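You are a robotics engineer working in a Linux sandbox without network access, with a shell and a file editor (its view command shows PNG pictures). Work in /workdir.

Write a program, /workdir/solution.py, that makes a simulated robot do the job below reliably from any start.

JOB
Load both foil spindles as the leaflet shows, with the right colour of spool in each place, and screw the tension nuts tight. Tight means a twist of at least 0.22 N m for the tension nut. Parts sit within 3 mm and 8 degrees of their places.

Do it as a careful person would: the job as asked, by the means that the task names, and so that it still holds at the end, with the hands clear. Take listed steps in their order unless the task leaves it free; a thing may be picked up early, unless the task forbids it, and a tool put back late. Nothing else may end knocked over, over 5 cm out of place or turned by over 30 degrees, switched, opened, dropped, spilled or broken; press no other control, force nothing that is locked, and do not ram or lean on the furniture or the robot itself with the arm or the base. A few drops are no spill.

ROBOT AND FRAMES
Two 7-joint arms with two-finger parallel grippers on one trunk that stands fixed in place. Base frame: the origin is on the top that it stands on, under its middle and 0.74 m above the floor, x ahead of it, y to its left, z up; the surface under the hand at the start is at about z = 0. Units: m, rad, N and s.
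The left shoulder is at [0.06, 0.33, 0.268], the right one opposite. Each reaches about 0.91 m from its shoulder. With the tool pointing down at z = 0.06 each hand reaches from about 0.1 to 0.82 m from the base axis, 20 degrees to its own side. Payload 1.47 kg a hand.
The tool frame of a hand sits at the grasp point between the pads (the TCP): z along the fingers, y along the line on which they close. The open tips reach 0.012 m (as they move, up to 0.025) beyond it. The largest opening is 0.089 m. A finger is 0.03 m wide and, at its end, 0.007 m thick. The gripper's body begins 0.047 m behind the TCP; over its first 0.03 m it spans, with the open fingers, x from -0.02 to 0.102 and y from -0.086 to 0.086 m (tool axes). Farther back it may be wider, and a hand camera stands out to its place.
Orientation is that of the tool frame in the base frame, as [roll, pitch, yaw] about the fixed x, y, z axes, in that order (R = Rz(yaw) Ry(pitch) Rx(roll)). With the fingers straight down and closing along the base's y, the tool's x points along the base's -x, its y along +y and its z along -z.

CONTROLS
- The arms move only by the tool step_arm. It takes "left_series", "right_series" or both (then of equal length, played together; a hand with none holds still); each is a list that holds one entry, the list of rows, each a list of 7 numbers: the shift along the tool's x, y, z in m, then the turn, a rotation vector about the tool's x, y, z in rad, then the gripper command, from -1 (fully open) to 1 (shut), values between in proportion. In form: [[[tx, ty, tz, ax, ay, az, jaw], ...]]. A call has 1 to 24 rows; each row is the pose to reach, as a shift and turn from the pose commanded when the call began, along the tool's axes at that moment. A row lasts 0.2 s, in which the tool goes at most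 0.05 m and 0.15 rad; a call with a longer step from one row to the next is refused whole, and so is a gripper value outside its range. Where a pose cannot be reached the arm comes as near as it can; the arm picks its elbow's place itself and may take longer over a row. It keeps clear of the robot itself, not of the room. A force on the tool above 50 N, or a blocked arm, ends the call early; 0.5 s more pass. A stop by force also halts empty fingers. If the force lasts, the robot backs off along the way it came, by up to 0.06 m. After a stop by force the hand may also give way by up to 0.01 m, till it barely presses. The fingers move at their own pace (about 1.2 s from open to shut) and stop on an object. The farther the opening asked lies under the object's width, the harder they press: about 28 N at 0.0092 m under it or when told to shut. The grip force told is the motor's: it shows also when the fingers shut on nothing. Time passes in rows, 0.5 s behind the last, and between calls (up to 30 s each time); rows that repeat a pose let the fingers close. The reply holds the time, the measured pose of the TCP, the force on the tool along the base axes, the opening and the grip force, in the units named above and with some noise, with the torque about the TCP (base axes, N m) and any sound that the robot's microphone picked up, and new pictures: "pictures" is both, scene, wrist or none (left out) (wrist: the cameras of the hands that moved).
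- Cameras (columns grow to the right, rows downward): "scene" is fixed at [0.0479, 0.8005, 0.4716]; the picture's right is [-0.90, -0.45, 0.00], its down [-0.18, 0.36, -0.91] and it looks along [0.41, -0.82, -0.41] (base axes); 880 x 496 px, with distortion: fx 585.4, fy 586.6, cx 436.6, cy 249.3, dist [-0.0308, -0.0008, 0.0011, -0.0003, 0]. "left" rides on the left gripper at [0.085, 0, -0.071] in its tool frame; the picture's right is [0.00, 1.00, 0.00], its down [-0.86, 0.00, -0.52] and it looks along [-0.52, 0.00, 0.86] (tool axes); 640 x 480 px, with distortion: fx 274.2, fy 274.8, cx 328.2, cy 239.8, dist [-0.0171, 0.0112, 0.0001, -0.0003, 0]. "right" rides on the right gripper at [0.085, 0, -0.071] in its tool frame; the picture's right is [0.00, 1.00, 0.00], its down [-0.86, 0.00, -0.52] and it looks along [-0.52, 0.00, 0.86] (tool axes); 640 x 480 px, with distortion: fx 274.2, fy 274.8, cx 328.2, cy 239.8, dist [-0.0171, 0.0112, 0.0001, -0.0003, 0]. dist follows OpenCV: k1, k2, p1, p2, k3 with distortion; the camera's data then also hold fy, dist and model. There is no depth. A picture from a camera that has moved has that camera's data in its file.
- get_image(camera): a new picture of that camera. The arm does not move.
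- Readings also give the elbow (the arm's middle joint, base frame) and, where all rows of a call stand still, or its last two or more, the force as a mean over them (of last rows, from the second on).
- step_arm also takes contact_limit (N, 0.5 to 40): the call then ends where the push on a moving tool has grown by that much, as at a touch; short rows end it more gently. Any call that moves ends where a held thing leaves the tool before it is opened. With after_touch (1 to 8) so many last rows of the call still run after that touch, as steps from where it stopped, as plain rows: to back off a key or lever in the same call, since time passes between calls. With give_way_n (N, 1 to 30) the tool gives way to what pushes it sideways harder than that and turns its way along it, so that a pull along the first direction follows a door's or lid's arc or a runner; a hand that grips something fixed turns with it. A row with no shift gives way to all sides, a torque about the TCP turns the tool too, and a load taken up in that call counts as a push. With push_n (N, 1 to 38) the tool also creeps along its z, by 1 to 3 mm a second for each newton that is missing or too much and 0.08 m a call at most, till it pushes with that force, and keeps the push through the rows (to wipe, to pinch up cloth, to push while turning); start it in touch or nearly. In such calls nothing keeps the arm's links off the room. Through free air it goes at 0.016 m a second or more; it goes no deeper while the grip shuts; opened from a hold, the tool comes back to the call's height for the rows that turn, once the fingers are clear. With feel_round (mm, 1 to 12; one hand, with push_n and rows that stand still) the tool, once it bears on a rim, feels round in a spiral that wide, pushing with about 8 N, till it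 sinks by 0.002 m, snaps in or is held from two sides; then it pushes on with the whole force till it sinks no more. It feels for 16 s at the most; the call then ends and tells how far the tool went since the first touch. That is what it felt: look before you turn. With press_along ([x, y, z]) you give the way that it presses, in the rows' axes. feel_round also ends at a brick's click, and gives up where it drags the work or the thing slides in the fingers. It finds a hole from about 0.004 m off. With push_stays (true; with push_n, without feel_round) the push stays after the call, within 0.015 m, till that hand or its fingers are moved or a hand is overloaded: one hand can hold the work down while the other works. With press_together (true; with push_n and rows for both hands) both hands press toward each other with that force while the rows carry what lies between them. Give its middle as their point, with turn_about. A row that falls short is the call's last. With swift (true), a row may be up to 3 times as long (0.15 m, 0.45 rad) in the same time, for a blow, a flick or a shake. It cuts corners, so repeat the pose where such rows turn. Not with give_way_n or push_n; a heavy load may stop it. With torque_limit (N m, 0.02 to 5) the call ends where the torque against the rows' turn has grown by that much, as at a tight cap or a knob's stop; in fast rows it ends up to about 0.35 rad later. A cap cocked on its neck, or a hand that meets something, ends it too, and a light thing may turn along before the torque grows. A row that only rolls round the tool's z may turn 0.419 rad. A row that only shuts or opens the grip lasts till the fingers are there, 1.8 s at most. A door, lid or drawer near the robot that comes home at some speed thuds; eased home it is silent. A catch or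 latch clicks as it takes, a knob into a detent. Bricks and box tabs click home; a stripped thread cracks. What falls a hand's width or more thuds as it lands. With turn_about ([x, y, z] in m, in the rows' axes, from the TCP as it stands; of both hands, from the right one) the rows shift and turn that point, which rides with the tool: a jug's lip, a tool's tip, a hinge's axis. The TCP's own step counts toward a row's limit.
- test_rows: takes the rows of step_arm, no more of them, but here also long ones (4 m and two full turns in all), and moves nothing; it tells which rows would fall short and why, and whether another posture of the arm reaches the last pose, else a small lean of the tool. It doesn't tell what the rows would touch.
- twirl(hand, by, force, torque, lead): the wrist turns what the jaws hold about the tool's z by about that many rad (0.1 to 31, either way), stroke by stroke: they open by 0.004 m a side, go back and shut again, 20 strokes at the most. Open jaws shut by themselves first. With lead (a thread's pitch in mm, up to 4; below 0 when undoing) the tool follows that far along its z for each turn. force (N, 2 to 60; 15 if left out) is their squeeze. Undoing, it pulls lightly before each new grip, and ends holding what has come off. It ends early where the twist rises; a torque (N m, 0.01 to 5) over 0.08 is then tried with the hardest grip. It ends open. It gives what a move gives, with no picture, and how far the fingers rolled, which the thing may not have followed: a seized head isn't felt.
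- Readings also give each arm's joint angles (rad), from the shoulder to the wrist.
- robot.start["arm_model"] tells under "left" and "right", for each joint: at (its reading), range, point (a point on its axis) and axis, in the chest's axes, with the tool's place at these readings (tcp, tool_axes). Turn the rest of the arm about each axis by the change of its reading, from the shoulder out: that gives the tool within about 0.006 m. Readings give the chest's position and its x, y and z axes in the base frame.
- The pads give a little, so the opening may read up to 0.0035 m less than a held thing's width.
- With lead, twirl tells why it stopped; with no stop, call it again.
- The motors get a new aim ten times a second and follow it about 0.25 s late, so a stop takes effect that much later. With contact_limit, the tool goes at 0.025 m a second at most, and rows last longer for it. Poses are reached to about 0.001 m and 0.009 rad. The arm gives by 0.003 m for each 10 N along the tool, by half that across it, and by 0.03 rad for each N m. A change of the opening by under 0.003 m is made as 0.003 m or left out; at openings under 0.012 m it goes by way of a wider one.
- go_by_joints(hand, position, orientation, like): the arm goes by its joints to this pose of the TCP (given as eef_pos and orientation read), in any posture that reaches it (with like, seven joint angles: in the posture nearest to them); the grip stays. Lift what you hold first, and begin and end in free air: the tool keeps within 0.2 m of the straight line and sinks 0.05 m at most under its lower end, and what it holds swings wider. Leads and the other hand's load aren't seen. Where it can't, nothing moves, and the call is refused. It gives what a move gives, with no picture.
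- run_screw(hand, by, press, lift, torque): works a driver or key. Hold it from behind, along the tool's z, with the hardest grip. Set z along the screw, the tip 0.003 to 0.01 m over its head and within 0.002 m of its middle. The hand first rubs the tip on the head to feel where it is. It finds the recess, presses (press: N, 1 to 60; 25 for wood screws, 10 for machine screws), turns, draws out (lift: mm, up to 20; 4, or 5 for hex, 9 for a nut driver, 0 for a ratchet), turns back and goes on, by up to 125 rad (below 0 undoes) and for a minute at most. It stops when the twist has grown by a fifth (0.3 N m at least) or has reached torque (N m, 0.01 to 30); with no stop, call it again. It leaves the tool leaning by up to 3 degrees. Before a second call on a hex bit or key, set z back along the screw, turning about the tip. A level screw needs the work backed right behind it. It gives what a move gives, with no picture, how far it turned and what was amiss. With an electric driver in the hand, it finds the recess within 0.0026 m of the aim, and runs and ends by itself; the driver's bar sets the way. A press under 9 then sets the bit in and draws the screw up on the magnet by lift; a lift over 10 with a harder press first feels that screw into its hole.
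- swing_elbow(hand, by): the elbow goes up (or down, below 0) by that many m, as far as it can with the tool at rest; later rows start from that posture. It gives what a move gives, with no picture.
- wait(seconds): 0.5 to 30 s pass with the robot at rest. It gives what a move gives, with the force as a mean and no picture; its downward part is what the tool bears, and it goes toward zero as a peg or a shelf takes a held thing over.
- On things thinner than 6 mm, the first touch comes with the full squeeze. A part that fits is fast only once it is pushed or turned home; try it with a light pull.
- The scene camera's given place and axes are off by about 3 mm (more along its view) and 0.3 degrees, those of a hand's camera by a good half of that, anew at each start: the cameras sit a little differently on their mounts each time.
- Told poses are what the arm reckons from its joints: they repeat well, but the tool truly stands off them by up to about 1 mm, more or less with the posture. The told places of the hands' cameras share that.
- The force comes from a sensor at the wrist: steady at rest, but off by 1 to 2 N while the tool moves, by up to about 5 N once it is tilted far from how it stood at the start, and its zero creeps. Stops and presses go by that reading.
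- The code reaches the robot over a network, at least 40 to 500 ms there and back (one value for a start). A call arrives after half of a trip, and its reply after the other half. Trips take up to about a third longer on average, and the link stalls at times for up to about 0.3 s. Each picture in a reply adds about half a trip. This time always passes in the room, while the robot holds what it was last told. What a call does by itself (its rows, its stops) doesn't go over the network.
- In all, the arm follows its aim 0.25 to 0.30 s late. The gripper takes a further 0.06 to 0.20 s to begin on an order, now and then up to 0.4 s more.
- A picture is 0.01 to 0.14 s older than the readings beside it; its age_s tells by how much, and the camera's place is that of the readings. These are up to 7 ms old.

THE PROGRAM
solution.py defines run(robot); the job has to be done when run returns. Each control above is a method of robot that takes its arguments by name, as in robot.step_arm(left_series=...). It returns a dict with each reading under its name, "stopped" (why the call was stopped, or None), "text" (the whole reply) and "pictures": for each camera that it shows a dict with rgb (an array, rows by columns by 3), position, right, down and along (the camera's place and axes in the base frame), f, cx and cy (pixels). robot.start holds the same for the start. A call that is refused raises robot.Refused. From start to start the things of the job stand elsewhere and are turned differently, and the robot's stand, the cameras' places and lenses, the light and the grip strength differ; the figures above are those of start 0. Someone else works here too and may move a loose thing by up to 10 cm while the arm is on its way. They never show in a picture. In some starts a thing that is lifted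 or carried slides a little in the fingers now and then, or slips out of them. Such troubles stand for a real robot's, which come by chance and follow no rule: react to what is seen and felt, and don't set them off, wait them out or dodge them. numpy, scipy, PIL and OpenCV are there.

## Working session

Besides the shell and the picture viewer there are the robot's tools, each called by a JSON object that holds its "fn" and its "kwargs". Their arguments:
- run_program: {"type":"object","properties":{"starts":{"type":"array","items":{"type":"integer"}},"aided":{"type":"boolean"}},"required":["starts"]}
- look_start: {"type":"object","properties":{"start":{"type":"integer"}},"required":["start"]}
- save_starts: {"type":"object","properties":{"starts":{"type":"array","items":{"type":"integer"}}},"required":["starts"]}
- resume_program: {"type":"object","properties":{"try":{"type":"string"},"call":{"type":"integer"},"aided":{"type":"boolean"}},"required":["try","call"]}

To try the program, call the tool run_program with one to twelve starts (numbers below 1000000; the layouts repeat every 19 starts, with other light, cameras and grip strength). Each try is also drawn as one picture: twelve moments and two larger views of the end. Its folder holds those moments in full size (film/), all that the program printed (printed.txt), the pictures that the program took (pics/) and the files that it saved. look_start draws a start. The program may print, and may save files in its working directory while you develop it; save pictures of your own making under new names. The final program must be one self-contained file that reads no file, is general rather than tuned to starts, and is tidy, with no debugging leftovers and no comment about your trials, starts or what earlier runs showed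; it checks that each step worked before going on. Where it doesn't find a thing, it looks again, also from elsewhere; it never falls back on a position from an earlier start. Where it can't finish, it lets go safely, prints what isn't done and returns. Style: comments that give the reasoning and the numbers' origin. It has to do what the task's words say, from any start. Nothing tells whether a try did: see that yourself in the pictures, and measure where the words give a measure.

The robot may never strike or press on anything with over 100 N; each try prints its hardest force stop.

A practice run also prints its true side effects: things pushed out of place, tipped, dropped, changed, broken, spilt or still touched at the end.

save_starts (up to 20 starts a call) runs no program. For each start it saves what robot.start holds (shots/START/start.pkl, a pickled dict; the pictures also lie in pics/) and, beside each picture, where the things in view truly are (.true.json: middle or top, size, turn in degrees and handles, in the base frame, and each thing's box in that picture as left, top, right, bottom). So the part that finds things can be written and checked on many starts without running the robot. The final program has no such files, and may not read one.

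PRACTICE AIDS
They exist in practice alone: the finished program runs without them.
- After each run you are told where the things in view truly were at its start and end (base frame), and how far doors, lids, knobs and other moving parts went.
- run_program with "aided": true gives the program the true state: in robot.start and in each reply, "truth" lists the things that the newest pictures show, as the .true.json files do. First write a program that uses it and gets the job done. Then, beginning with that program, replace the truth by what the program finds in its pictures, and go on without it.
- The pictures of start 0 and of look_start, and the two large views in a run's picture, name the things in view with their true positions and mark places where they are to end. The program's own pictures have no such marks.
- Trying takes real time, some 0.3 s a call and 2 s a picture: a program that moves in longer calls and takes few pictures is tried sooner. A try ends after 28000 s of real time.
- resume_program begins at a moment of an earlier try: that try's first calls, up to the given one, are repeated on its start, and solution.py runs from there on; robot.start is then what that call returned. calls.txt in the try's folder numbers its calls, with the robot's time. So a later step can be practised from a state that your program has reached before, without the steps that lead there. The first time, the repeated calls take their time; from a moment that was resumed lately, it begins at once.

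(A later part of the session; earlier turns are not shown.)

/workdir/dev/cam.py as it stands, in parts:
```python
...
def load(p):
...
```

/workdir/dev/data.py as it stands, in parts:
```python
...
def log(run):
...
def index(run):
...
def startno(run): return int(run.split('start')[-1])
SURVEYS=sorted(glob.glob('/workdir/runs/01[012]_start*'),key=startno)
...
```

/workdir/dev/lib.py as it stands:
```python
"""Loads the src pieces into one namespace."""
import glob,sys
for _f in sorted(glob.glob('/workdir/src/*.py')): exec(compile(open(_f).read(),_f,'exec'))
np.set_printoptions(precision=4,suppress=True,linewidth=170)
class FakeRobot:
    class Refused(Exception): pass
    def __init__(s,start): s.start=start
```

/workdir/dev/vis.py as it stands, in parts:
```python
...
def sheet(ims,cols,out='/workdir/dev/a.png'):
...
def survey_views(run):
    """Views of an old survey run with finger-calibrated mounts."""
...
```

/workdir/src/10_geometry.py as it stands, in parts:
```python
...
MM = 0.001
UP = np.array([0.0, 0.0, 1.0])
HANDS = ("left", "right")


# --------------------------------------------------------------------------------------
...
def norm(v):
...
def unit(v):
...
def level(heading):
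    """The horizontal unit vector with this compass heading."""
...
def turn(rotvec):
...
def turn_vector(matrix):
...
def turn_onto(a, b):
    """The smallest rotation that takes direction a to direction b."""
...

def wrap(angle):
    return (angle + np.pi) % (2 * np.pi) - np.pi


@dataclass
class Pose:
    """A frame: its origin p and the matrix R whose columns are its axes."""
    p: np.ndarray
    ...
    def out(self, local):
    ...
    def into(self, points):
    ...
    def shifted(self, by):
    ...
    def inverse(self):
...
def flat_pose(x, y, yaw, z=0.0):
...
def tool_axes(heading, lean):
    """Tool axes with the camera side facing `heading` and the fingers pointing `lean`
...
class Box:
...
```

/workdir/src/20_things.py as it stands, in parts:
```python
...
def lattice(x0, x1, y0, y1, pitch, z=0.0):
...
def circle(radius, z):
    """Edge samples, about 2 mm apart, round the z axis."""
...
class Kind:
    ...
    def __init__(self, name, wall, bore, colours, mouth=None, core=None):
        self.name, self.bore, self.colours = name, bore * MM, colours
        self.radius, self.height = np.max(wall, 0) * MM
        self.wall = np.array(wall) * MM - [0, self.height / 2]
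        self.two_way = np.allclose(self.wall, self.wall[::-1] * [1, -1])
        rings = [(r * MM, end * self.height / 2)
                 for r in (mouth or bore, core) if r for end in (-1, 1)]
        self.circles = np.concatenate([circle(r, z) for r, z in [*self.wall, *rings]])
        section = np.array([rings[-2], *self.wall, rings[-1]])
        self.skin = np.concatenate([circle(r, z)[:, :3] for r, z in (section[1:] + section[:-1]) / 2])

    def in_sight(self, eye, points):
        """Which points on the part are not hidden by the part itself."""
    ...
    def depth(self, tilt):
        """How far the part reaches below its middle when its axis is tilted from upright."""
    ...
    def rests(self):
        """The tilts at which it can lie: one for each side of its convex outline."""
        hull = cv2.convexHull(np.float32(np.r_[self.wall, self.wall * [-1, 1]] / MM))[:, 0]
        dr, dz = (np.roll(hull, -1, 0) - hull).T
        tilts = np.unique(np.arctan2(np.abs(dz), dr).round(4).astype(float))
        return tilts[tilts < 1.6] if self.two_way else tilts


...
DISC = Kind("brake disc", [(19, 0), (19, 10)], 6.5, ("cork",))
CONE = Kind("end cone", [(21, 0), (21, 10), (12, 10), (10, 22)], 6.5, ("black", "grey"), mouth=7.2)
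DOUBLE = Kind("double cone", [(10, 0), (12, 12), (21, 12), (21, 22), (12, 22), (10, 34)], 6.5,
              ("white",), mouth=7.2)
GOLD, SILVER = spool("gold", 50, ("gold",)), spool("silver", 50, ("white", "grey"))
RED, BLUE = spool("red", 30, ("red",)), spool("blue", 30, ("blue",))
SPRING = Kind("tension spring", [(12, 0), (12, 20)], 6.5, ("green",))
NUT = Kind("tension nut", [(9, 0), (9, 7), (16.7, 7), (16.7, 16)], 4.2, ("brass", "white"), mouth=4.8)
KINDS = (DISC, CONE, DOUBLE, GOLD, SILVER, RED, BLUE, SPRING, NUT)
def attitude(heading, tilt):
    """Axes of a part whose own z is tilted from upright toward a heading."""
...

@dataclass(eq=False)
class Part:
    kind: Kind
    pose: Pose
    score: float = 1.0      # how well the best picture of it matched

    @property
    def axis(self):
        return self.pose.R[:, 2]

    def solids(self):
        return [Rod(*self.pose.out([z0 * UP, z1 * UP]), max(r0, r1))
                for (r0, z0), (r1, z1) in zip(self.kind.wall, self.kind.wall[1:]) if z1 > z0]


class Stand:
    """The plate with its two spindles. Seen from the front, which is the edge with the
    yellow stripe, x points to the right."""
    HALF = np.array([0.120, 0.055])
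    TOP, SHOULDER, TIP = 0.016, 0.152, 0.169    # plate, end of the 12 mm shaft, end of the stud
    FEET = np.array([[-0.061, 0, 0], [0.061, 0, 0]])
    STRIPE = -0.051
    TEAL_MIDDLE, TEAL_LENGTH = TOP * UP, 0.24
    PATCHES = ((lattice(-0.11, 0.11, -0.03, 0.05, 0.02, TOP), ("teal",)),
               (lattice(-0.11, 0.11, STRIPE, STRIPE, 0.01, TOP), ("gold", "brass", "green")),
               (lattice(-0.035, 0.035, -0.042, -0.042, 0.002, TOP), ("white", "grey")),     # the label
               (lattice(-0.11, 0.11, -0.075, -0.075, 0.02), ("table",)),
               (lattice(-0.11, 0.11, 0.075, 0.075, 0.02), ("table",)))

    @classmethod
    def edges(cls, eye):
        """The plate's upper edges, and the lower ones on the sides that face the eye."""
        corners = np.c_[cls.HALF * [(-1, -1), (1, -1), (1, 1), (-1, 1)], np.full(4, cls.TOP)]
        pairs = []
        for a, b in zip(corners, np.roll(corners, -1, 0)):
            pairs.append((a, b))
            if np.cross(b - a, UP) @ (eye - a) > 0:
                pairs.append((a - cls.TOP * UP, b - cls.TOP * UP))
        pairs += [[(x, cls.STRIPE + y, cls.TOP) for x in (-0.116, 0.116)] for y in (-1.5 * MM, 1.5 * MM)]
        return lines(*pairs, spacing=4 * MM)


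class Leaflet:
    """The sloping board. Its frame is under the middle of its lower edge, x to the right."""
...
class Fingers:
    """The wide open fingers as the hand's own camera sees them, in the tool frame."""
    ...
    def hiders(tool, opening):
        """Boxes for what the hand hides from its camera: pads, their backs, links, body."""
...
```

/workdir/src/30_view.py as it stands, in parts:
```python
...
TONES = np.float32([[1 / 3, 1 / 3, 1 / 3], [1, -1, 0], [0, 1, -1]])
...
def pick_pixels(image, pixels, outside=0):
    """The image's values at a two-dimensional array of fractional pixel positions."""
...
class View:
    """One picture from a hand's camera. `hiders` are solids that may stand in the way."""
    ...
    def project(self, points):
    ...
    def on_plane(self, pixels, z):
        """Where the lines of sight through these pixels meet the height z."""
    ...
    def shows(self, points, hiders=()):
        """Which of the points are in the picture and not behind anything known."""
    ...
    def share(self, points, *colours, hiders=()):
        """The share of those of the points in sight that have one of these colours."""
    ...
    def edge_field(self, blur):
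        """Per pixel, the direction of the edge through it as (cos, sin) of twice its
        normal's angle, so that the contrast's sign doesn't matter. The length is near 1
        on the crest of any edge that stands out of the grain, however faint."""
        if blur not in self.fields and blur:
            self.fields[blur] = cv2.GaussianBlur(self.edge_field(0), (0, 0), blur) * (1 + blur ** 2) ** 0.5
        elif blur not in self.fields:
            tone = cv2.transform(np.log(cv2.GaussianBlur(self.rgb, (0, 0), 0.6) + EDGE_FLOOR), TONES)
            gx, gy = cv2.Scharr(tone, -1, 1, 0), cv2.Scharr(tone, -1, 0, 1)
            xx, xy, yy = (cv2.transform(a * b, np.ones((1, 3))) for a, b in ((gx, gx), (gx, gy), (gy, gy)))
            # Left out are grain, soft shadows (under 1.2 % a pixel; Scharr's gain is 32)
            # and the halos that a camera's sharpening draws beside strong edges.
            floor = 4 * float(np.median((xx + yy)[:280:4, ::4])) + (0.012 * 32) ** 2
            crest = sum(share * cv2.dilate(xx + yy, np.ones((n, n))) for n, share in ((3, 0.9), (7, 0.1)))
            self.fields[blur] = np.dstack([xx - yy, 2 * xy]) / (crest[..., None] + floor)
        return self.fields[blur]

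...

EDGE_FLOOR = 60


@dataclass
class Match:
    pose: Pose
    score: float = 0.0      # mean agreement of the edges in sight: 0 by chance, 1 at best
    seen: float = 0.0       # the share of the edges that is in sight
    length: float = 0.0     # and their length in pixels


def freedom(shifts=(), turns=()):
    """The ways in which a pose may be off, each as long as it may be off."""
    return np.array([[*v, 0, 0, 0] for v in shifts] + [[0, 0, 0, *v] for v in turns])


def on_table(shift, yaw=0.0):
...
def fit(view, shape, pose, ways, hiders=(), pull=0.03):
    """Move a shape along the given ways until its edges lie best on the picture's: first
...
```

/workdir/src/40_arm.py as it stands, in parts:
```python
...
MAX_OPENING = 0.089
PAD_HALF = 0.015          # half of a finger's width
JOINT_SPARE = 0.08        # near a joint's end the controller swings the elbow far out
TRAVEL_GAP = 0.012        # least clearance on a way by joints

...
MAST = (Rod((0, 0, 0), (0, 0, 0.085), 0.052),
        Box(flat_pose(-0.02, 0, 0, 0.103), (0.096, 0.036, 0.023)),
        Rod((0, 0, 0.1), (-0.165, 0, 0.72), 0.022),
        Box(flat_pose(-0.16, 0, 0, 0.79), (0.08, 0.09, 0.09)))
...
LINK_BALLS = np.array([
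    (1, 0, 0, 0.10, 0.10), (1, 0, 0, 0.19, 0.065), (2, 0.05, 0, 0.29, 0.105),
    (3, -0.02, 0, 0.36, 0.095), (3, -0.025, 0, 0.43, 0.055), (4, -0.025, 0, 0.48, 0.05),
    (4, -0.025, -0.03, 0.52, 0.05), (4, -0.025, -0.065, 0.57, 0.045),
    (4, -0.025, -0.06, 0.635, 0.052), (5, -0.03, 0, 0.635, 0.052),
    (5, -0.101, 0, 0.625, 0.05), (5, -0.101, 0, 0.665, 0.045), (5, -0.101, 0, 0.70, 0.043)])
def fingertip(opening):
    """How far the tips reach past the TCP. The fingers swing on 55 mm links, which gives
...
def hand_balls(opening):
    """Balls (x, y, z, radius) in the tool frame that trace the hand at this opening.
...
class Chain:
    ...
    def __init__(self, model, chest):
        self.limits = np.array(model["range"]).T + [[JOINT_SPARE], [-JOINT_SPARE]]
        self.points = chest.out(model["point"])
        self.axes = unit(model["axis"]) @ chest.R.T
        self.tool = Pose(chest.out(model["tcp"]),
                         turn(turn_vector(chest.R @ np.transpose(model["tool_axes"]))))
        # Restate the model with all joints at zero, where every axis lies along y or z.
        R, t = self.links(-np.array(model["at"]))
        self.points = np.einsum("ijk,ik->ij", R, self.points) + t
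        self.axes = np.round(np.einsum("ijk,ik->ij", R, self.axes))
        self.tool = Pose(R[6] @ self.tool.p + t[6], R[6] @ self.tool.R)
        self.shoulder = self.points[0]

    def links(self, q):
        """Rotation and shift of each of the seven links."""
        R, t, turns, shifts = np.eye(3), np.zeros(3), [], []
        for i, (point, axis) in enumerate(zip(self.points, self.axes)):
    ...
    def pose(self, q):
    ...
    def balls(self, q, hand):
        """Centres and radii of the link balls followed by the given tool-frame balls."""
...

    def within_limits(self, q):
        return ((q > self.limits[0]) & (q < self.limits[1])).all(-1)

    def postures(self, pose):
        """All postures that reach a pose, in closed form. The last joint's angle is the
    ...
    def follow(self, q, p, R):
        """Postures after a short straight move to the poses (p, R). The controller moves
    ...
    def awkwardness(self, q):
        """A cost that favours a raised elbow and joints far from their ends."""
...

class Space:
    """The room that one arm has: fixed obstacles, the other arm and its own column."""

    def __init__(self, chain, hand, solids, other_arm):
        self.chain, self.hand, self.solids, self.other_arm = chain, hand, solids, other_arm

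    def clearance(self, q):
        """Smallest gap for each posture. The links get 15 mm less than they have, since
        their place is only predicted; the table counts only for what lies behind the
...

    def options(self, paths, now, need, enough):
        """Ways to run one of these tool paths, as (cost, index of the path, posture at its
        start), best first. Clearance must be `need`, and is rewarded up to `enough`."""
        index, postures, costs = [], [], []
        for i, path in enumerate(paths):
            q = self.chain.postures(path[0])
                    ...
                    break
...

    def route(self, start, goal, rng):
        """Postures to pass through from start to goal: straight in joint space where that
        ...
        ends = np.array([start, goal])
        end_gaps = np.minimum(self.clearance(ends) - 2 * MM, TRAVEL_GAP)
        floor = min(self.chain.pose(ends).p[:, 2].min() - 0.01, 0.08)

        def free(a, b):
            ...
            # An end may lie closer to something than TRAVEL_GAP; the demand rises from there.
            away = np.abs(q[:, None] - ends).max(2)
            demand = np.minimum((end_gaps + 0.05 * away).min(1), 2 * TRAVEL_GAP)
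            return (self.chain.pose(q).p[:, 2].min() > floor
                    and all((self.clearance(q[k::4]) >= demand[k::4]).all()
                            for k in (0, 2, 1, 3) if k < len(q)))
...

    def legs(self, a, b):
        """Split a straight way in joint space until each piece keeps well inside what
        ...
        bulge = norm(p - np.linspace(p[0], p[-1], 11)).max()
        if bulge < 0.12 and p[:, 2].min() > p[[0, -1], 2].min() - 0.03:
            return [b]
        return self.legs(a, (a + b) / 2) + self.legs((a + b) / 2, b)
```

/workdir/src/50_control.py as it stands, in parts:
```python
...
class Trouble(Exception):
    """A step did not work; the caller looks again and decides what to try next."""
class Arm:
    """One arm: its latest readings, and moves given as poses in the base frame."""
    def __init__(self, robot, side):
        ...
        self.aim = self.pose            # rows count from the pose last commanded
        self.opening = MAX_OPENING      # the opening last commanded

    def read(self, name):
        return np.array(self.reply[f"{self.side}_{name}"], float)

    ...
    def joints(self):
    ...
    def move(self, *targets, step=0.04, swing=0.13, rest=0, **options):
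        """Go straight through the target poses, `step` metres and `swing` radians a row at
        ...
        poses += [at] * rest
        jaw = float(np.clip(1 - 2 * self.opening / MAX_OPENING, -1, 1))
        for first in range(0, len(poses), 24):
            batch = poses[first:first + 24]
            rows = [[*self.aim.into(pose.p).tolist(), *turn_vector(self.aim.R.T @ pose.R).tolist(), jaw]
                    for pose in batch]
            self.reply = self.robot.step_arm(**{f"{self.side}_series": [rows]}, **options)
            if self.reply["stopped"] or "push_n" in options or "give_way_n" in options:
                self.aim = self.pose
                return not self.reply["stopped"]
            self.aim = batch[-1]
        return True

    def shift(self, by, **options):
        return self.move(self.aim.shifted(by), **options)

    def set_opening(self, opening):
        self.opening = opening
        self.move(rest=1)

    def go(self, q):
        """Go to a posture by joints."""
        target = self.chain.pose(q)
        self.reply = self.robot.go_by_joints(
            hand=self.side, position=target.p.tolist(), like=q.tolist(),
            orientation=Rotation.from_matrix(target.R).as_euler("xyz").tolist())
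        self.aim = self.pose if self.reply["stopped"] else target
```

```bash
cd /workdir && grep -h travel runs/00[5-9]_start2/printed.txt | sed 's/  */ /g' | awk '$NF>0.04' | sort -u; grep -h travel runs/00[5-9]_start2/printed.txt | wc -l; cd dev; cat > t16.py <<'E'
from lib import *
from data import *
for r in SURVEYS:
    L=log(r)
    for i,(n,kw,rep) in enumerate(L):
        if n=='go_by_joints':
            if 'refused' in rep: print('REF',rep['refused']); continue
            q=np.array(rep[kw['hand']+'_joint angles']); prev=[x[2] for x in L[:i] if 'left_elbow' in x[2]][-1]
            if np.abs(q-kw['like']).max()>0.05: print(startno(r),kw['hand'],'from',np.round(prev[kw['hand']+'_joint angles'],2),'like',np.round(kw['like'],2),'d',(q-kw['like']).round(2),(rep['stopped'] or '')[:40])
E
python3 t16.py
```

```text
 File "solution.py", line 495, in travel
 travel 1 1 0.01 q [ 0.37 -0.07 0.05 2.51 0.01 0.71 -0.63] dq 0.072
 travel 1 1 0.01 q [ 0.72 0.16 0.03 1.82 -0.01 1.16 -0.81] dq 0.047
 travel 1 1 0.01 q [ 0.73 0.06 -0.05 1.97 0. 1.12 -0.63] dq 0.141
 travel 1 1 0.01 q [ 0.97 0.08 -0.06 2.12 -0.68 0.55 1.17] dq 0.101
 travel 1 1 0.01 q [ 1.02 -0.06 -0.13 2.22 -0.68 0.73 1.35] dq 0.239
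 travel 1 1 0.01 q [ 1.04 -0.27 -0.17 2.75 0.71 0.9 -2.25] dq 0.056
 travel 1 1 0.01 q [ 1.1 0.04 -0.27 2.2 -0.04 0.38 0.09] dq 0.091
 travel 1 1 0.01 q [ 1.18 -0.07 -0.33 2.61 1.22 0.38 -1.83] dq 0.059
 travel 2 2 0.01 q [ 0.69 0.06 -0.02 1.98 0. 1.1 -0.63] dq 0.096
 travel 2 2 0.02 q [ 0.93 0.01 0.15 2.5 -1.13 0.31 1.59] dq 0.094
 x.travel(arm,qb); arm.move(Bp[0].shifted(-0.026*UP),rest=3,pictures='both'); x.rep(arm,'above')
46
20 left from [-1.21 -0.29  0.81  2.08  0.22  1.27  2.66] like [ 0.64 -0.81 -0.02  2.26 -0.02  1.69  2.1 ] d [-0.06 -0.    0.03 -0.    0.02  0.   -0.04] 
24 left from [-0.76 -0.36  0.24  2.02  0.08  1.47  2.6 ] like [ 0.64 -0.81 -0.02  2.26 -0.02  1.69  2.1 ] d [-0.06  0.    0.03 -0.    0.02  0.   -0.04] 
24 right from [ 0.55  0.19  0.18  1.51 -0.03  1.45 -2.41] like [ 0.64 -0.81 -0.02  2.26 -0.02  1.69 -2.1 ] d [-0.12  0.28  0.13 -0.21  0.02 -0.08 -0.12] stopped (right hand): the arm was blocke
28 right from [ 1.45 -0.36 -0.92  2.2  -0.31  1.18 -2.46] like [ 0.64 -0.81 -0.02  2.26 -0.02  1.69 -2.1 ] d [ 0.57  0.31 -0.62 -0.04 -0.21 -0.36 -0.23] stopped (right hand): the arm was blocke
30 right from [ 0.54  0.03  0.07  1.87 -0.    1.24 -2.54] like [ 0.64 -0.81 -0.02  2.26 -0.02  1.69 -2.1 ] d [-0.06  0.01  0.04 -0.    0.02 -0.02 -0.04] stopped (right hand): the arm was blocke
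37 left from [-0.74 -0.34  0.32  2.14  0.11  1.33  2.68] like [ 0.64 -0.81 -0.02  2.26 -0.02  1.69  2.1 ] d [-0.06 -0.    0.04  0.    0.02 -0.   -0.04] 
37 right from [ 0.44  0.3   0.28  1.48 -0.09  1.37 -2.41] like [ 0.64 -0.81 -0.02  2.26 -0.02  1.69 -2.1 ] d [-0.06  0.01  0.04 -0.    0.02 -0.01 -0.03] stopped (right hand): the arm was blocke
43 left from [-0.7  -0.6   0.15  2.4   0.09  1.33  2.54] like [ 0.64 -0.81 -0.02  2.26 -0.02  1.69  2.1 ] d [-0.06 -0.    0.04  0.    0.02 -0.   -0.04] 
43 right from [ 0.74  0.12  0.16  1.63 -0.02  1.39 -2.24] like [ 0.64 -0.81 -0.02  2.26 -0.02  1.69 -2.1 ] d [-0.09  0.29  0.15 -0.19  0.04 -0.1  -0.09] stopped (right hand): the arm was blocke
49 left from [-1.55 -0.42  1.21  1.94  0.4   1.38  2.68] like [ 0.64 -0.81 -0.02  2.26 -0.02  1.69  2.1 ] d [-0.06  0.    0.03  0.    0.02 -0.   -0.04] 
49 right from [ 0.07  0.15  0.43  1.74 -0.06  1.26 -2.62] like [ 0.65 -0.81 -0.02  2.26 -0.02  1.69 -2.1 ] d [-0.07  0.    0.05  0.    0.02 -0.01 -0.04] stopped (right hand): the arm was blocke
```

```bash
cd /workdir/dev; rm -f a.png; cat > t17.py <<'E'
from vis import *
from data import *
import pickle
W=pickle.load(open('worlds.pkl','rb'))
for r in SURVEYS:
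    L=log(r); arm=Arm(FakeRobot(L[0][2]),'right'); w=W[r]; tb=Box(Pose(*w[0][:2]),w[0][2])
    for n,kw,rep in L:
        if n=='go_by_joints' and rep.get('stopped'):
            q=np.array(rep['right_joint angles']); R,t=arm.chain.links(q); e=R[3]@arm.chain.points[3]+t[3]
            nrm=-tb.pose.R[:,1]; print(startno(r),'normal in link3',(R[3].T@nrm).round(2),'elbow to wall %.3f'%(tb.half[1]+tb.pose.into(e)[1]))
print(arm.chain.points-arm.chain.shoulder)
ims=[]
for s in (0,7,2,14):
    st=pickle.load(open(f'../shots/{s}/start.pkl','rb')); v=View(st['pictures']['scene']); im=v.rgb[...,::-1].astype(np.uint8).copy()
    arm=Arm(FakeRobot(st),'left'); C,rad=arm.chain.balls(arm.joints[None],hand_balls(.089)[:1])
    for c,r in list(zip(C[0],rad))[:len(LINK_BALLS)]:
        d=c-v.camera.p; L=norm(d); Rr=turn_onto(UP,d/L); rr=r*np.sqrt(1-r*r/L/L)
        pts=v.project(c-d*r*r/L/L+circle(rr,0)[:,:3]@Rr.T); cv2.polylines(im,[pts.astype(np.int32)],True,(255,0,255))
    ims.append(im)
sheet(ims,2)
E
python3 t17.py
```

```text
24 normal in link3 [ 0.02 -0.81 -0.58] elbow to wall 0.111
28 normal in link3 [-0.09 -0.77 -0.63] elbow to wall 0.097
30 normal in link3 [-0.06 -0.83 -0.55] elbow to wall 0.112
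31 normal in link3 [-0.08 -0.8  -0.59] elbow to wall 0.098
37 normal in link3 [-0.06 -0.83 -0.56] elbow to wall 0.118
43 normal in link3 [ 0.03 -0.79 -0.61] elbow to wall 0.110
49 normal in link3 [-0.05 -0.83 -0.55] elbow to wall 0.121
[[ 0.      0.      0.    ]
 [ 0.     -0.     -0.    ]
 [ 0.      0.      0.293 ]
 [ 0.0525  0.      0.293 ]
 [-0.0251  0.      0.6355]
 [-0.0251  0.      0.6355]
 [-0.1011  0.      0.7324]]
```

View /workdir/dev/a.png

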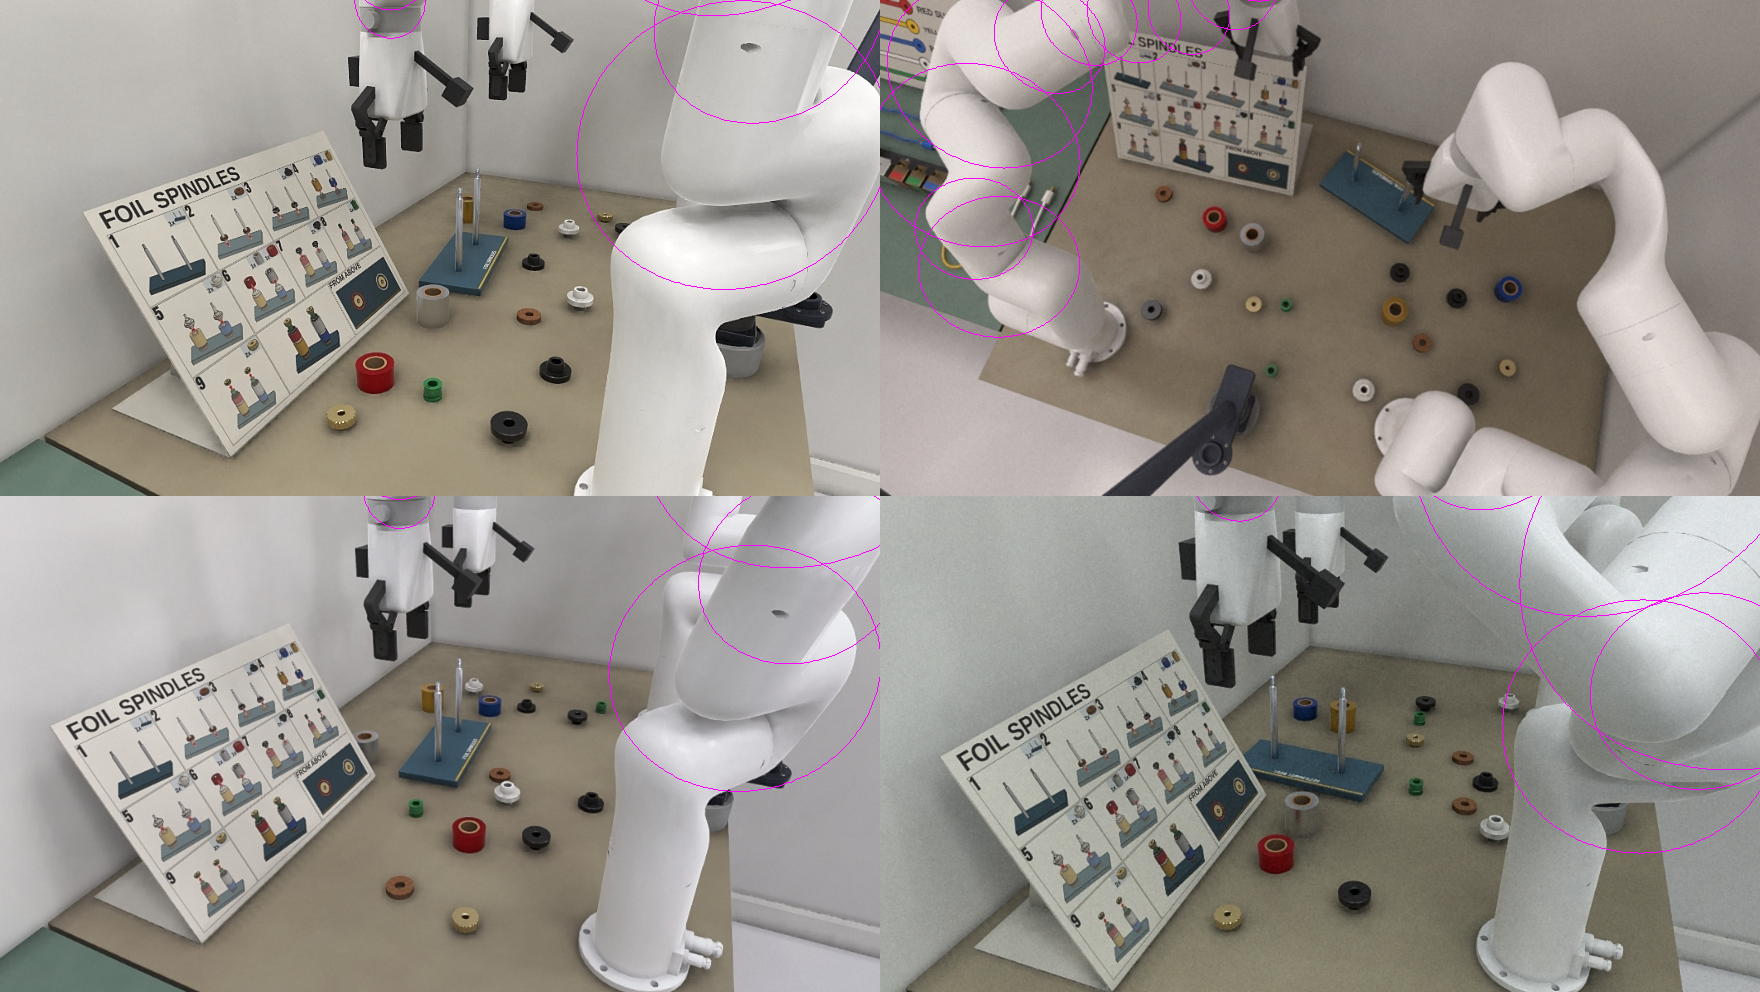

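```bash
cd /workdir && python3 - <<'E'
import re
def sub(f,a,b):
    s=open(f).read(); assert s.count(a)==1,(f,a,s.count(a)); open(f,'w').write(s.replace(a,b))
f='src/10_geometry.py'
sub(f,'''@dataclass
class Rod:''','''class Walls(Box):
    """A box to stay inside of."""

    def distance(self, points):
        return -super().distance(points)


@dataclass
class Rod:''')
f='src/20_things.py'
sub(f,'''        self.two_way = np.allclose(self.wall, self.wall[::-1] * [1, -1])
''','''        self.two_way = np.allclose(self.wall, self.wall[::-1] * [1, -1])
        # The two ends of the widest stretch of wall: it is gripped, and it bears in a stack.
        self.rim = self.wall[self.wall[:, 0] > self.radius - MM, 1]
''')
sub(f,'[(21, 0), (21, 10), (12, 10), (10, 22)]','[(21, 0), (20.7, 10), (12, 10), (10, 22)]')
sub(f,'[(9, 0), (9, 7), (16.7, 7), (16.7, 16)]','[(9, 0), (9, 6), (16.7, 6), (16.3, 16)]')
sub(f,'''    score: float = 1.0      # how well the best picture of it matched

    @property
    def axis(self):
        return self.pose.R[:, 2]

    def solids(self):
        return [Rod(*self.pose.out([z0 * UP, z1 * UP]), max(r0, r1))
                for (r0, z0), (r1, z1) in zip(self.kind.wall, self.kind.wall[1:]) if z1 > z0]
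''','''    evidence: float = 0.0   # how much a picture showed of it (see Match)

    @property
    def tilt(self):
        return np.arccos(np.clip(self.pose.R[2, 2], -1, 1))

    @property
    def solid(self):
        return Rod(*self.pose.out(np.outer([-0.5, 0.5], self.kind.height * UP)), self.kind.radius)
''')
f='src/30_view.py'
sub(f,'''
EDGE_FLOOR = 60
''','')
sub(f,'''            tone = cv2.transform(np.log(cv2.GaussianBlur(self.rgb, (0, 0), 0.6) + EDGE_FLOOR), TONES)''','''            # Adding 60 grey levels keeps the logarithm from blowing up the grain in the dark.
            tone = cv2.transform(np.log(cv2.GaussianBlur(self.rgb, (0, 0), 0.6) + 60), TONES)''')
sub(f,'''    length: float = 0.0     # and their length in pixels
''','''    length: float = 0.0     # and their length in pixels

    @property
    def evidence(self):
        """Pixels of edge that agree, beyond the 0.2 that a search finds anywhere."""
        return (self.score - 0.2) * self.length
''')
f='src/40_arm.py'
sub(f,'(2, 0.05, 0, 0.29, 0.105)','(2, 0.052, 0, 0.293, 0.115)')
s=open(f).read()
a=s.index('class Space:'); b=s.index('    def options(')
s=s[:a]+'''@dataclass
class Space:
    """The room that one arm has."""
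    chain: Chain
    hand: np.ndarray        # balls in the tool frame
    solids: list
    other_arm: tuple        # centres and radii of its balls
    floor: float            # how high the tool should stay on its way

    def gaps(self, q):
        """The gap round each ball in each posture. The links get 15 mm less than they
        have, since their place is only predicted; the table counts only for what lies
        behind the fingers, whose height is always set on purpose."""
        centres, radii = self.chain.balls(q, self.hand)
        links = len(LINK_BALLS)
        gap = np.min([solid.distance(centres) for solid in self.solids], 0)
        behind = np.r_[np.ones(links, bool), self.hand[:, 2] < -0.03]
        gap[:, behind] = np.minimum(gap[:, behind], centres[:, behind, 2])
        # The controller refuses to come near the robot itself, so keep 20 mm more there.
        far, far_radii = self.other_arm
        squared = norm(centres)[..., None] ** 2 + norm(far) ** 2 - 2 * centres @ far.T
        gap = np.minimum(gap, (np.sqrt(np.abs(squared)) - far_radii).min(-1) - 0.02)
        outer, shoulder = centres[:, 6:], self.chain.shoulder
        own = [solid.distance(outer) for solid in self.chain.column] + [norm(outer - shoulder) - 0.11]
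        gap[:, 6:] = np.minimum(gap[:, 6:], np.min(own, 0))
        tool = centres[:, links:]
        for i in (0, 1, 4, 5):
            gap[:, links:] = np.minimum(gap[:, links:], norm(tool - centres[:, i, None]) - radii[i])
        gap[:, :links] -= 0.015
        return gap - radii

    def clearance(self, q):
        return self.gaps(q).min(1)

    def sweep(self, q, paths):
        """Follow straight tool paths (a first and a last pose for each posture) in 20 mm
        steps. Gives the least clearance on each, or -1 where the arm can't follow."""
        p0, p1 = (np.array([path[i].p for path in paths]) for i in (0, 1))
        R, least = np.array([path[1].R for path in paths]), np.inf
        for p in np.linspace(p0, p1, int(norm(p1 - p0).max() / 0.02) + 2):
            q, fine = self.chain.follow(q, p, R)
            least = np.where(fine, np.minimum(least, self.clearance(q)), -1)
        return least

    def roll_room(self, q, sense, sink=0.0):
        """How far the tool can roll about its z from each posture, once lowered by `sink`.
        The whole arm takes part in a roll, and the camera swings round with it."""
        tool, room, free = self.chain.pose(q), np.zeros(len(q)), np.ones(len(q), bool)
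        for angle in np.arange(0, 6, 0.2):
            q, fine = self.chain.follow(q, tool.p - sink * UP, tool.R @ turn(sense * angle * UP))
            free &= (fine & (self.clearance(q) > 5 * MM)) | (angle == 0)
            room[free] = angle
        return room

'''+s[b:]
open(f,'w').write(s)
sub(f,'''        end_gaps = np.minimum(self.clearance(ends) - 2 * MM, TRAVEL_GAP)
        floor = min(self.chain.pose(ends).p[:, 2].min() - 0.01, 0.08)
''','''        end_gaps = np.minimum(self.gaps(ends) - 2 * MM, TRAVEL_GAP / 2)
        floor = min(self.chain.pose(ends).p[:, 2].min() - 0.01, self.floor)
''')
sub(f,'''            away = np.abs(q[:, None] - ends).max(2)
            demand = np.minimum((end_gaps + 0.05 * away).min(1), 2 * TRAVEL_GAP)
            return (self.chain.pose(q).p[:, 2].min() > floor
                    and all((self.clearance(q[k::4]) >= demand[k::4]).all()''','''            away = np.abs(q[:, None] - ends).max(2, keepdims=True)
            demand = np.minimum((end_gaps + 0.05 * away).min(1), TRAVEL_GAP)
            demand[:, :len(LINK_BALLS)] = np.minimum(end_gaps.min(0), 0)[:len(LINK_BALLS)]
            return (self.chain.pose(q).p[:, 2].min() > floor
                    and all((self.gaps(q[k::4]) >= demand[k::4]).all()''')
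sub(f,'TRAVEL_GAP = 0.012        # least clearance on a way by joints',"TRAVEL_GAP = 0.024        # the hand's least clearance on a way by joints")
sub(f,'''        self.shoulder = self.points[0]
''','''        self.shoulder = self.points[0]
        foot = self.shoulder * [1, 1, 0]     # the column, and the plugs behind its foot:
        self.column = (Rod(foot, self.shoulder, 0.066),
                       Box(flat_pose(foot[0] - 0.08, foot[1], 0), (0.04, 0.03, 0.055)))
''')
sub(f,'''    def within_limits(self, q):''','''    def hiders(self, q):
        """Rods for what the upper arm, the forearm and the hand hide from a camera."""
        R, t = self.links(q)
        joints = [R[i] @ self.points[i] + t[i] for i in (0, 3, 5)] + [self.pose(q).p]
        return [Rod(a, b, 0.06) for a, b in zip(joints, joints[1:])]

    def within_limits(self, q):''')
E
cat > src/35_find.py <<'E'
# --------------------------------------------------------------------------------------
# Finding things in a picture
# --------------------------------------------------------------------------------------

SIGHT = 0.62        # beyond this distance the smallest part is under 11 pixels wide
FOUND = 0.38        # true fits score 0.43 and more, fits to clutter under 0.38


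class Table:
    """The table top, as the rectangle round all that has been seen of it."""

    def __init__(self):
        self.cells = lattice(-1, 1, -1, 1, 0.008)
        self.bare, self.seen = (np.zeros(self.cells.shape[:2], np.uint8) for _ in range(2))
        self.box = Box(flat_pose(0, 0, 0), np.array([0.05, 0.05, 9]))

    def add(self, view):
        cells = self.cells.reshape(-1, 3)
        seen = view.shows(cells) & (unit(cells - view.camera.p)[:, 2] < -0.35)
        seen = seen.reshape(self.seen.shape)
        bare = np.uint8(seen & (pick_pixels(view.mask("table"), view.project(self.cells)) > 0.9))
        # Specks, and the thin fringe where a wall takes on the table's colour, don't count.
        self.bare |= cv2.morphologyEx(bare, cv2.MORPH_OPEN, np.ones((5, 5)))
        self.seen |= seen
        count, labels, stats, _ = cv2.connectedComponentsWithStats(self.bare)
        if count < 2:
            return
        top = labels == 1 + stats[1:, cv2.CC_STAT_AREA].argmax()
        rim = self.cells[top & (cv2.dilate(np.uint8(self.seen & ~top), None) > 0)]

        def extent(points, yaw):
            return np.sort(flat_pose(0, 0, yaw).into(points)[:, :2], 0)[[4, -5]]

        def on_sides(yaw):
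            local = flat_pose(0, 0, yaw).into(rim)[:, None, :2]
            return np.exp(-((local - extent(rim, yaw)) / 0.01) ** 2).sum()

        yaw = max(np.radians(np.arange(-45, 45, 0.5)), key=on_sides) if len(rim) > 20 else 0.0
        low, high = extent(self.cells[top], yaw)
        middle = flat_pose(0, 0, yaw) @ flat_pose(*(low + high) / 2, 0)
        self.box = Box(middle, np.r_[(high - low) / 2, 9])

    def places(self, pitch, beyond=0.0, z=0.0):
        """A grid of points over the table."""
        x, y, _ = self.box.half + beyond
        return self.box.pose.out(lattice(-x, x, -y, y, pitch, z))

    def walls(self, feet):
        """Each edge of the table is taken for a wall, except the one that the robot stands
        at: there the elbows may go 0.45 m behind the mast. The arms' feet are on the table."""
        feet = self.box.pose.into(feet)[:, :2]
        sides = np.array([np.minimum(-self.box.half[:2], feet.min(0) - 0.12),
                          np.maximum(self.box.half[:2], feet.max(0) + 0.12)])
        mast = self.box.pose.into(np.zeros(3))[:2]
        end, axis = np.unravel_index(np.abs(sides - mast).argmin(), (2, 2))
        sides[end, axis] = mast[axis] + (0.45 if end else -0.45)
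        return Walls(self.box.pose @ flat_pose(*sides.mean(0), 0), np.r_[np.ptp(sides, axis=0) / 2, 9])


def locate(view, shape, hiders=()):
    """Find the stand or the leaflet. Each has a teal rectangle, whose long side is level:
    every teal blob of about its size is tried for it, both ways round. The shape's
    coloured patches must all show, which also tells its front from its back."""
    count, labels, stats, _ = cv2.connectedComponentsWithStats(
        cv2.morphologyEx(np.uint8(view.mask("teal")), cv2.MORPH_OPEN, None))
    matches = [Match(None)]
    for label in 1 + np.flatnonzero(stats[1:, cv2.CC_STAT_AREA] > 300):
        blob = view.on_plane(np.argwhere(labels == label)[::3, ::-1], shape.TEAL_MIDDLE[2])
        (x, y), (long, short), angle = cv2.minAreaRect(np.float32(blob[:, :2]))
        if not 0.8 < max(long, short) / shape.TEAL_LENGTH < 1.6:
            continue
        for yaw in np.radians(angle + 90 * (short > long) + np.array([0, 180])):
            pose = flat_pose(x, y, yaw) @ flat_pose(*-shape.TEAL_MIDDLE[:2], 0)
            match = fit(view, shape, pose, on_table(0.02, 0.08), hiders)
            shares = [view.share(match.pose.out(patch.reshape(-1, 3)), *colours, hiders=hiders)
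                      for patch, colours in shape.PATCHES]
            match.colour = np.round(shares, 2)
            if match.score > FOUND and min(shares) > 0.1:
                matches.append(match)
    return max(matches, key=lambda match: match.evidence)


def fit_part(view, kind, pose, ways, hiders=(), pull=0.03):
    """Fit a part, and lower its score where too little of it has the right colour."""
    match = fit(view, kind, pose, ways, hiders, pull)
    skin = kind.skin[kind.in_sight(match.pose.into(view.camera.p), kind.skin)]
    match.score *= min(1.0, view.share(match.pose.out(skin), *kind.colours, hiders=hiders) / 0.4)
    return match


def colour_spots(view, kind, table, hiders):
    """Places on the table where a part-sized patch has this kind's colour."""
    pitch = 0.004
    cells = table.places(pitch, z=0.7 * kind.height)
    mask = pick_pixels(view.mask(*kind.colours), view.project(cells))
    size = kind.radius / pitch
    spots = cv2.GaussianBlur(mask, (0, 0), 0.7 * size) - cv2.GaussianBlur(mask, (0, 0), 1.6 * size)
    peaks = cells[(spots > 0.13) & (spots == cv2.dilate(spots, np.ones((int(size) * 2 + 1,) * 2)))]
    return peaks[view.shows(peaks, hiders) & (table.box.distance(peaks) < -0.005)
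                 & (norm(peaks - view.camera.p) < SIGHT)]


E
cd dev; cat > t9.py <<'E'
from vis import *
from data import *
import time,pickle
W=pickle.load(open('worlds.pkl','rb')); C={Stand:[],Leaflet:[]}; t=0;n=0
for r in SURVEYS:
    V=survey_views(r); print(startno(r),end=' ')
    for shape,w in ((Stand,W[r][1]),(Leaflet,W[r][2])):
        t0=time.time(); M=[locate(v,shape) for v in V]; t+=time.time()-t0; n+=len(V); b=Pose(*w)
        ok=lambda m:m.pose and norm(m.pose.p-b.p)<0.025 and abs(turn_vector(m.pose.R.T@b.R)[2])<0.06
        C[shape]+=[[*m.colour,m.score,m.seen] for m in M if ok(m)]
        print('|',''.join('+' if ok(m) else 'X' if m.pose else '.' for m in M),round(max(m.evidence for m in M)),[(round(m.score,2),round(float(m.seen),2),round(m.evidence),round(norm(m.pose.p-b.p)*1e3),m.colour) for m in M if m.pose and not ok(m)],end=' ')
    print()
for k in C: print(np.percentile(C[k],[0,10,50],axis=0))
print(t/n)
E
python3 t9.py
```

```text
20 | .+++.+.. 371 [] | +++++..+ 265 [] 
21 | ++.+++.+ 364 [] | ++.++... 321 [] 
22 | .....+++ 322 [] | ++.+.+.+ 285 [] 
23 | ...+.+++ 375 [] | ++.+++.. 414 [] 
24 | ++.+++.. 423 [] | +.+++... 254 [] 
25 | +......+ 350 [] | ++.+++.. 370 [] 
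26 | +...+..+ 398 [] | ++.+++.. 347 [] 
27 | ++..++.+ 379 [] | ++.+++.. 291 [] 
28 | ++.+++.+ 397 [] | ++.+.... 336 [] 
29 | ...+++++ 465 [] | ++.+++.. 320 [] 
30 | ++.+++.+ 537 [] | ++..+... 338 [] 
31 | ++.+++.. 556 [] | ++...... 377 [] 
32 | ++..++.+ 342 [] | ++.+++.+ 328 [] 
33 | ++.+++.. 403 [] | ++.++... 271 [] 
34 | .+..++++ 385 [] | ++.+++.. 295 [] 
35 | ++.+++.+ 426 [] | ++.+++.. 337 [] 
36 | .....+++ 354 [] | ++.+.+.. 300 [] 
37 | .+.+++.+ 537 [] | ++.++... 346 [] 
38 | .+..++.+ 416 [] | ++.+++.. 315 [] 
39 | .+++.... 392 [] | .++++..+ 226 [] 
41 | .....+++ 330 [] | ++.+.+.+ 307 [] 
43 | ++.+++.+ 510 [] | +.+++... 352 [] 
44 | ++..++.+ 418 [] | ++.+++.. 463 [] 
48 | ...+.+++ 464 [] | ++.+.... 364 [] 
49 | ++.+.+.+ 427 [] | +..+.... 315 [] 
54 | ++.+++.+ 435 [] | ++.+++.. 309 [] 
[[0.78   0.51   0.11   0.13   0.72   0.4319 0.5455]
 [0.94   0.806  0.296  0.91   0.9    0.5149 0.8977]
 [0.97   0.99   0.55   1.     1.     0.569  1.    ]]
[[0.57   1.     0.81   0.63   0.3971 0.3571]
 [0.733  1.     0.853  0.866  0.4547 0.4224]
 [0.77   1.     0.92   1.     0.5927 0.5311]]
0.03950534875576313
```

```bash
cd /workdir && sed -i '/match.colour = np.round/d' src/35_find.py && cat >> src/35_find.py <<'E'
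def find_parts(view, kind, table, hiders, ground, tumbled):
    """The parts of a kind that a picture shows. Parts stand on either end, unless they have
    `tumbled`: then each side is tried too, every 30 degrees round. `ground` gives the
    height of what lies under a place."""
    found = []
    for spot in colour_spots(view, kind, table, hiders):
        spot, matches = view.on_plane(view.project(spot), ground(spot) + spot[2])[0], []
        for tilt in kind.rests():
            lying = not upright(tilt)
            place = np.r_[spot[:2], ground(spot) + kind.depth(tilt)]
            for heading in HEADINGS[:12 if kind.two_way else 24:2] if lying else [0]:
                if tumbled or not lying:
                    matches.append(fit_part(view, kind, Pose(place, attitude(heading, tilt)),
                                            on_table(0.012, 0.3 * lying), hiders))
        best = max(matches, key=lambda match: match.evidence)
        if best.score > FOUND and best.seen > 0.75:
            found.append(Part(kind, best.pose, best.evidence))
    return found


class Room:
    """What is known about the table and the things on it."""

    def __init__(self):
        self.table = Table()
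        self.fixtures = {Stand: Match(None), Leaflet: Match(None)}
        self.loose = []
        self.stacks = ([], [])      # the parts that sit rightly on each spindle
        self.tumbled = set()        # kinds of which one may have fallen over
        self.unread = []            # pictures not yet searched for parts

    @property
    def stand(self):
        return self.fixtures[Stand].pose

    @property
    def furnished(self):
        return all(match.pose for match in self.fixtures.values())

    def foot(self, spindle):
        return self.stand.out(Stand.FEET[spindle])

    def spindle_at(self, point):
        return next((i for i in (0, 1) if norm((point - self.foot(i))[:2]) < 0.012), None)

    def ground(self, point):
        return Stand.TOP * (np.abs(self.stand.into(point)[:2]) < Stand.HALF).all()

    def spindles(self, but=None):
        """Solids for the spindles and what they carry."""
        return [solid for i in (0, 1) if i != but and self.stand for solid in (
            Rod(self.foot(i), self.foot(i) + Stand.TIP * UP, Stand.SHAFT),
            *(part.solid for part in self.stacks[i]))]

    def leaflet(self):
        return [Leaflet.solid(pose) for pose in [self.fixtures[Leaflet].pose] if pose]

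    def obstacles(self, work=None):
        """All solids, except those at the point where the hand is to work."""
        spindle = None if work is None else self.spindle_at(work)
        plate = [Box(self.stand, (*Stand.HALF, Stand.TOP))] if self.stand and spindle is None else []
        return [*plate, *self.leaflet(), *self.spindles(but=spindle),
                *(part.solid for part in self.loose if work is None or norm(part.pose.p - work) > 0.01)]

    def measure_stand(self, view):
        """Fit the plate near its known place. Tells whether the picture shows it there."""
        hiders = [*self.leaflet(), *self.spindles(), *(part.solid for part in self.loose)]
        match = fit(view, Stand, self.stand, on_table(0.008, 0.03), hiders)
        if match.score > FOUND and match.seen > 0.25:
            self.set_stand(match)
        return self.fixtures[Stand] is match

    def set_stand(self, match):
        for part in [*self.stacks[0], *self.stacks[1]]:
            part.pose = match.pose @ self.stand.inverse() @ part.pose
        self.fixtures[Stand] = match

    def survey(self, view):
        """Learn about the table, the stand and the leaflet from a picture. A fixture takes
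        the place that the best picture gave, unless it now plainly stands elsewhere."""
        self.table.add(view)
        for shape, known in self.fixtures.items():
            match = locate(view, shape)
            if match.evidence > known.evidence or (
                    match.evidence > 0.5 * known.evidence and norm(match.pose.p - known.pose.p) > 0.01):
                self.set_stand(match) if shape is Stand else self.fixtures.update({shape: match})

    def watch(self, view):
        """Bring the loose parts up to date. This waits until the leaflet is known, since
        the parts drawn on it look much like the real ones."""
        self.unread.append(view)
        while self.furnished and self.unread:
            view, hiders = self.unread.pop(0), self.leaflet() + self.spindles()
            self.loose = [part for part in self.loose if not self.gone(view, part, hiders)]
            seen = [part for kind in KINDS for part in
                    find_parts(view, kind, self.table, hiders, self.ground, kind in self.tumbled)]
            # Two parts can't be in one place: the better evidence wins, the newer a bit sooner.
            for part in seen:
                rivals = [other for other in self.loose if norm((other.pose.p - part.pose.p)[:2])
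                          < 0.7 * (other.kind.radius + part.kind.radius)]
                if all(part.evidence > other.evidence * (1 if other in seen else 0.75) for other in rivals):
                    self.loose = [other for other in self.loose if other not in rivals] + [part]

    @staticmethod
    def gone(view, part, hiders):
        skin = part.pose.out(part.kind.skin)
        return view.shows(skin, hiders).mean() > 0.7 and view.share(skin, "table", hiders=hiders) > 0.8


E
python3 - <<'E'
def sub(f,a,b):
    s=open(f).read(); assert s.count(a)==1,(f,a,s.count(a)); open(f,'w').write(s.replace(a,b))
f='src/10_geometry.py'
sub(f,'HANDS = ("left", "right")\n','HANDS = ("left", "right")\nHEADINGS = np.radians(np.arange(0, 360, 15))\n')
sub(f,'''def wrap(angle):
    return (angle + np.pi) % (2 * np.pi) - np.pi
''','''def wrap(angle):
    return (angle + np.pi) % (2 * np.pi) - np.pi


def upright(tilt):
    return abs(np.sin(tilt)) < 0.1
''')
f='src/20_things.py'
sub(f,'''    FEET = np''','''    SHAFT = 0.006
    FEET = np''')
sub(f,'''        tilts = np.unique(np.arctan2(np.abs(dz), dr).round(4).astype(float))
''','''        tilts = np.radians(np.unique(np.degrees(np.arctan2(np.abs(dz), dr)).round().astype(float)))
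''')
f='src/50_control.py'
sub(f,'''        self.opening = MAX_OPENING      # the opening last commanded
''','''        self.opening = MAX_OPENING      # the opening last commanded
        self.held = None                # the part in the hand, with its pose in the tool frame
        self.mounts = []                # measurements of the camera's pose in the tool frame
''')
sub(f,'''    @property
    def force(self):
        steady = f"{self.side}_mean force" in self.reply
        return self.read("mean force" if steady else "contact_force")
''','''    def grips(self, kind):
        """Whether the opening fits this kind; it may read 3.5 mm less, as the pads give."""
        return -4 * MM < self.width - 2 * kind.radius < 2 * MM

    def view(self, hiders):
        """The picture in the last reply, or else a new one, taken at rest."""
        if self.side not in (self.reply.get("pictures") or {}):
            self.move(rest=1, pictures="wrist")
        picture, tool = self.reply["pictures"][self.side], self.pose
        # The told place of the camera is about 2 mm off, too much for a 1 mm fit. The open
        # fingers show where it truly sits on the hand.
        if self.width > MAX_OPENING - MM or not self.mounts:
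            told = View(picture)
            fingers = fit(told, Fingers, tool, freedom(0.005 * tool.R.T), pull=0.01)
            self.mounts.append(fingers.pose.inverse() @ told.camera)
        return View(picture, tool @ self.mount, Fingers.hiders(tool, self.width) + hiders)

    @property
    def mount(self):
        return Pose(np.median([mount.p for mount in self.mounts], 0),
                    Rotation.from_matrix([mount.R for mount in self.mounts]).mean().as_matrix())
''')
E
cat > src/55_holds.py <<'E'
# --------------------------------------------------------------------------------------
# Ways to hold a part
# --------------------------------------------------------------------------------------

# The fingers always close level, across a part's rim. The hand may lean: then a spindle
# passes in front of the gripper's body, and a part can be led much farther down it. Beyond
# -45 degrees the camera would meet the table, beyond 62 the plug box.
LEANS = np.radians([33, 0, 58, 17, 46, -30, -43])
LEAN_RANGE = np.radians([-45, 62])
SLACK = 0.018       # the fingers open this much wider than the part


def end_tilt(slant, tilt):
    """A hold keeps its `slant`, the sum of the hand's lean and the part's tilt toward the
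    same heading. Gives the sign of a tilt at which the hand's lean is usable, or None."""
    usable = [t for t in (tilt, -tilt) if LEAN_RANGE[0] < wrap(slant - t) < LEAN_RANGE[1]]
    return min(usable, key=lambda t: abs(wrap(slant - t)), default=None)


def slant_of(held):
    return np.arctan2(held.pose.R[0, 2], -held.pose.R[2, 2])


def design_hold(kind, slant, tilts):
    """The part in the tool frame, placed so that the pads cover its rim well (18 mm of it
    are enough) and no deeper than that needs, while their corners stay 1.5 mm over
    whatever bears the part at each of the tilts."""
    R, tip = np.diag([1, -1, -1]) @ turn([0, slant, 0]), fingertip(2 * kind.radius)
    middles = lattice(-0.04, 0.04, 0, 0.05, 0.5 * MM).reshape(-1, 3)[:, [0, 2, 1]]
    rim = middles[:, None] + np.linspace(*kind.rim, 20)[:, None] * R[:, 2]
    inside = np.minimum(PAD_HALF - np.abs(rim[..., 0]), tip - rim[..., 2])
    covered = np.clip(inside / (4 * MM), 0, 1).mean(1) * np.ptp(kind.rim)
    merit = np.minimum(covered, 0.018) + 0.2 * middles[:, 2] - 0.02 * np.abs(middles[:, 0])
    for tilt in tilts:
        up = R @ attitude(0, tilt)[2]
        corner = tip * up[2] - PAD_HALF * abs(up[0]) - middles @ up
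        bearing = (kind.rim * np.cos(tilt)).min() if upright(tilt) else -kind.depth(tilt)
        merit[corner < bearing + 1.5 * MM] = -1
    return Part(kind, Pose(middles[merit.argmax()], R))


def ways_to_take(part, tilt):
    """Holds with which a part can be taken as it lies and brought to this tilt, each with
    the poses of the part's frame that fit the hold; a standing part has one per heading."""
    x, y, _ = part.pose.R[:, 2]
    forms = [(HEADINGS, part.tilt)]
    if not upright(part.tilt):
        forms = [([np.arctan2(y, x)], part.tilt), ([np.arctan2(-y, -x)], -part.tilt)]
        forms += [(heading, start + np.pi) for heading, start in forms if part.kind.two_way]
    for lean, (headings, start) in product(LEANS, forms):
        end = end_tilt(lean + start, tilt)
        if end is not None:
            yield (design_hold(part.kind, lean + start, (start, end)),
                   [Pose(part.pose.p, attitude(heading, start)) for heading in headings])


def ways_to_leave(held, point, tilt):
    """The poses in which a held part can be left at this point with this tilt."""
    end = end_tilt(slant_of(held), tilt)
    return [] if end is None else [Pose(point, attitude(heading, end)) for heading in HEADINGS]


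def lowest_on_spindle(held, place):
    """How low the middle of a part can be led before the hand nears the spindle's tip."""
    balls = hand_balls(2 * held.kind.radius)
    centres = (place @ held.pose.inverse()).out(balls[:, :3]) - place.p
    reach = balls[:, 3] + 4 * MM
    over = norm(centres[:, :2]) < reach + Stand.SHAFT
    return Stand.TIP - (centres[:, 2] - reach)[over].min(initial=1.0)


E
cat > src/60_job.py <<'E'
# --------------------------------------------------------------------------------------
# The job
# --------------------------------------------------------------------------------------

# The leaflet's steps: what goes on the left and the right spindle, seen from the stand's
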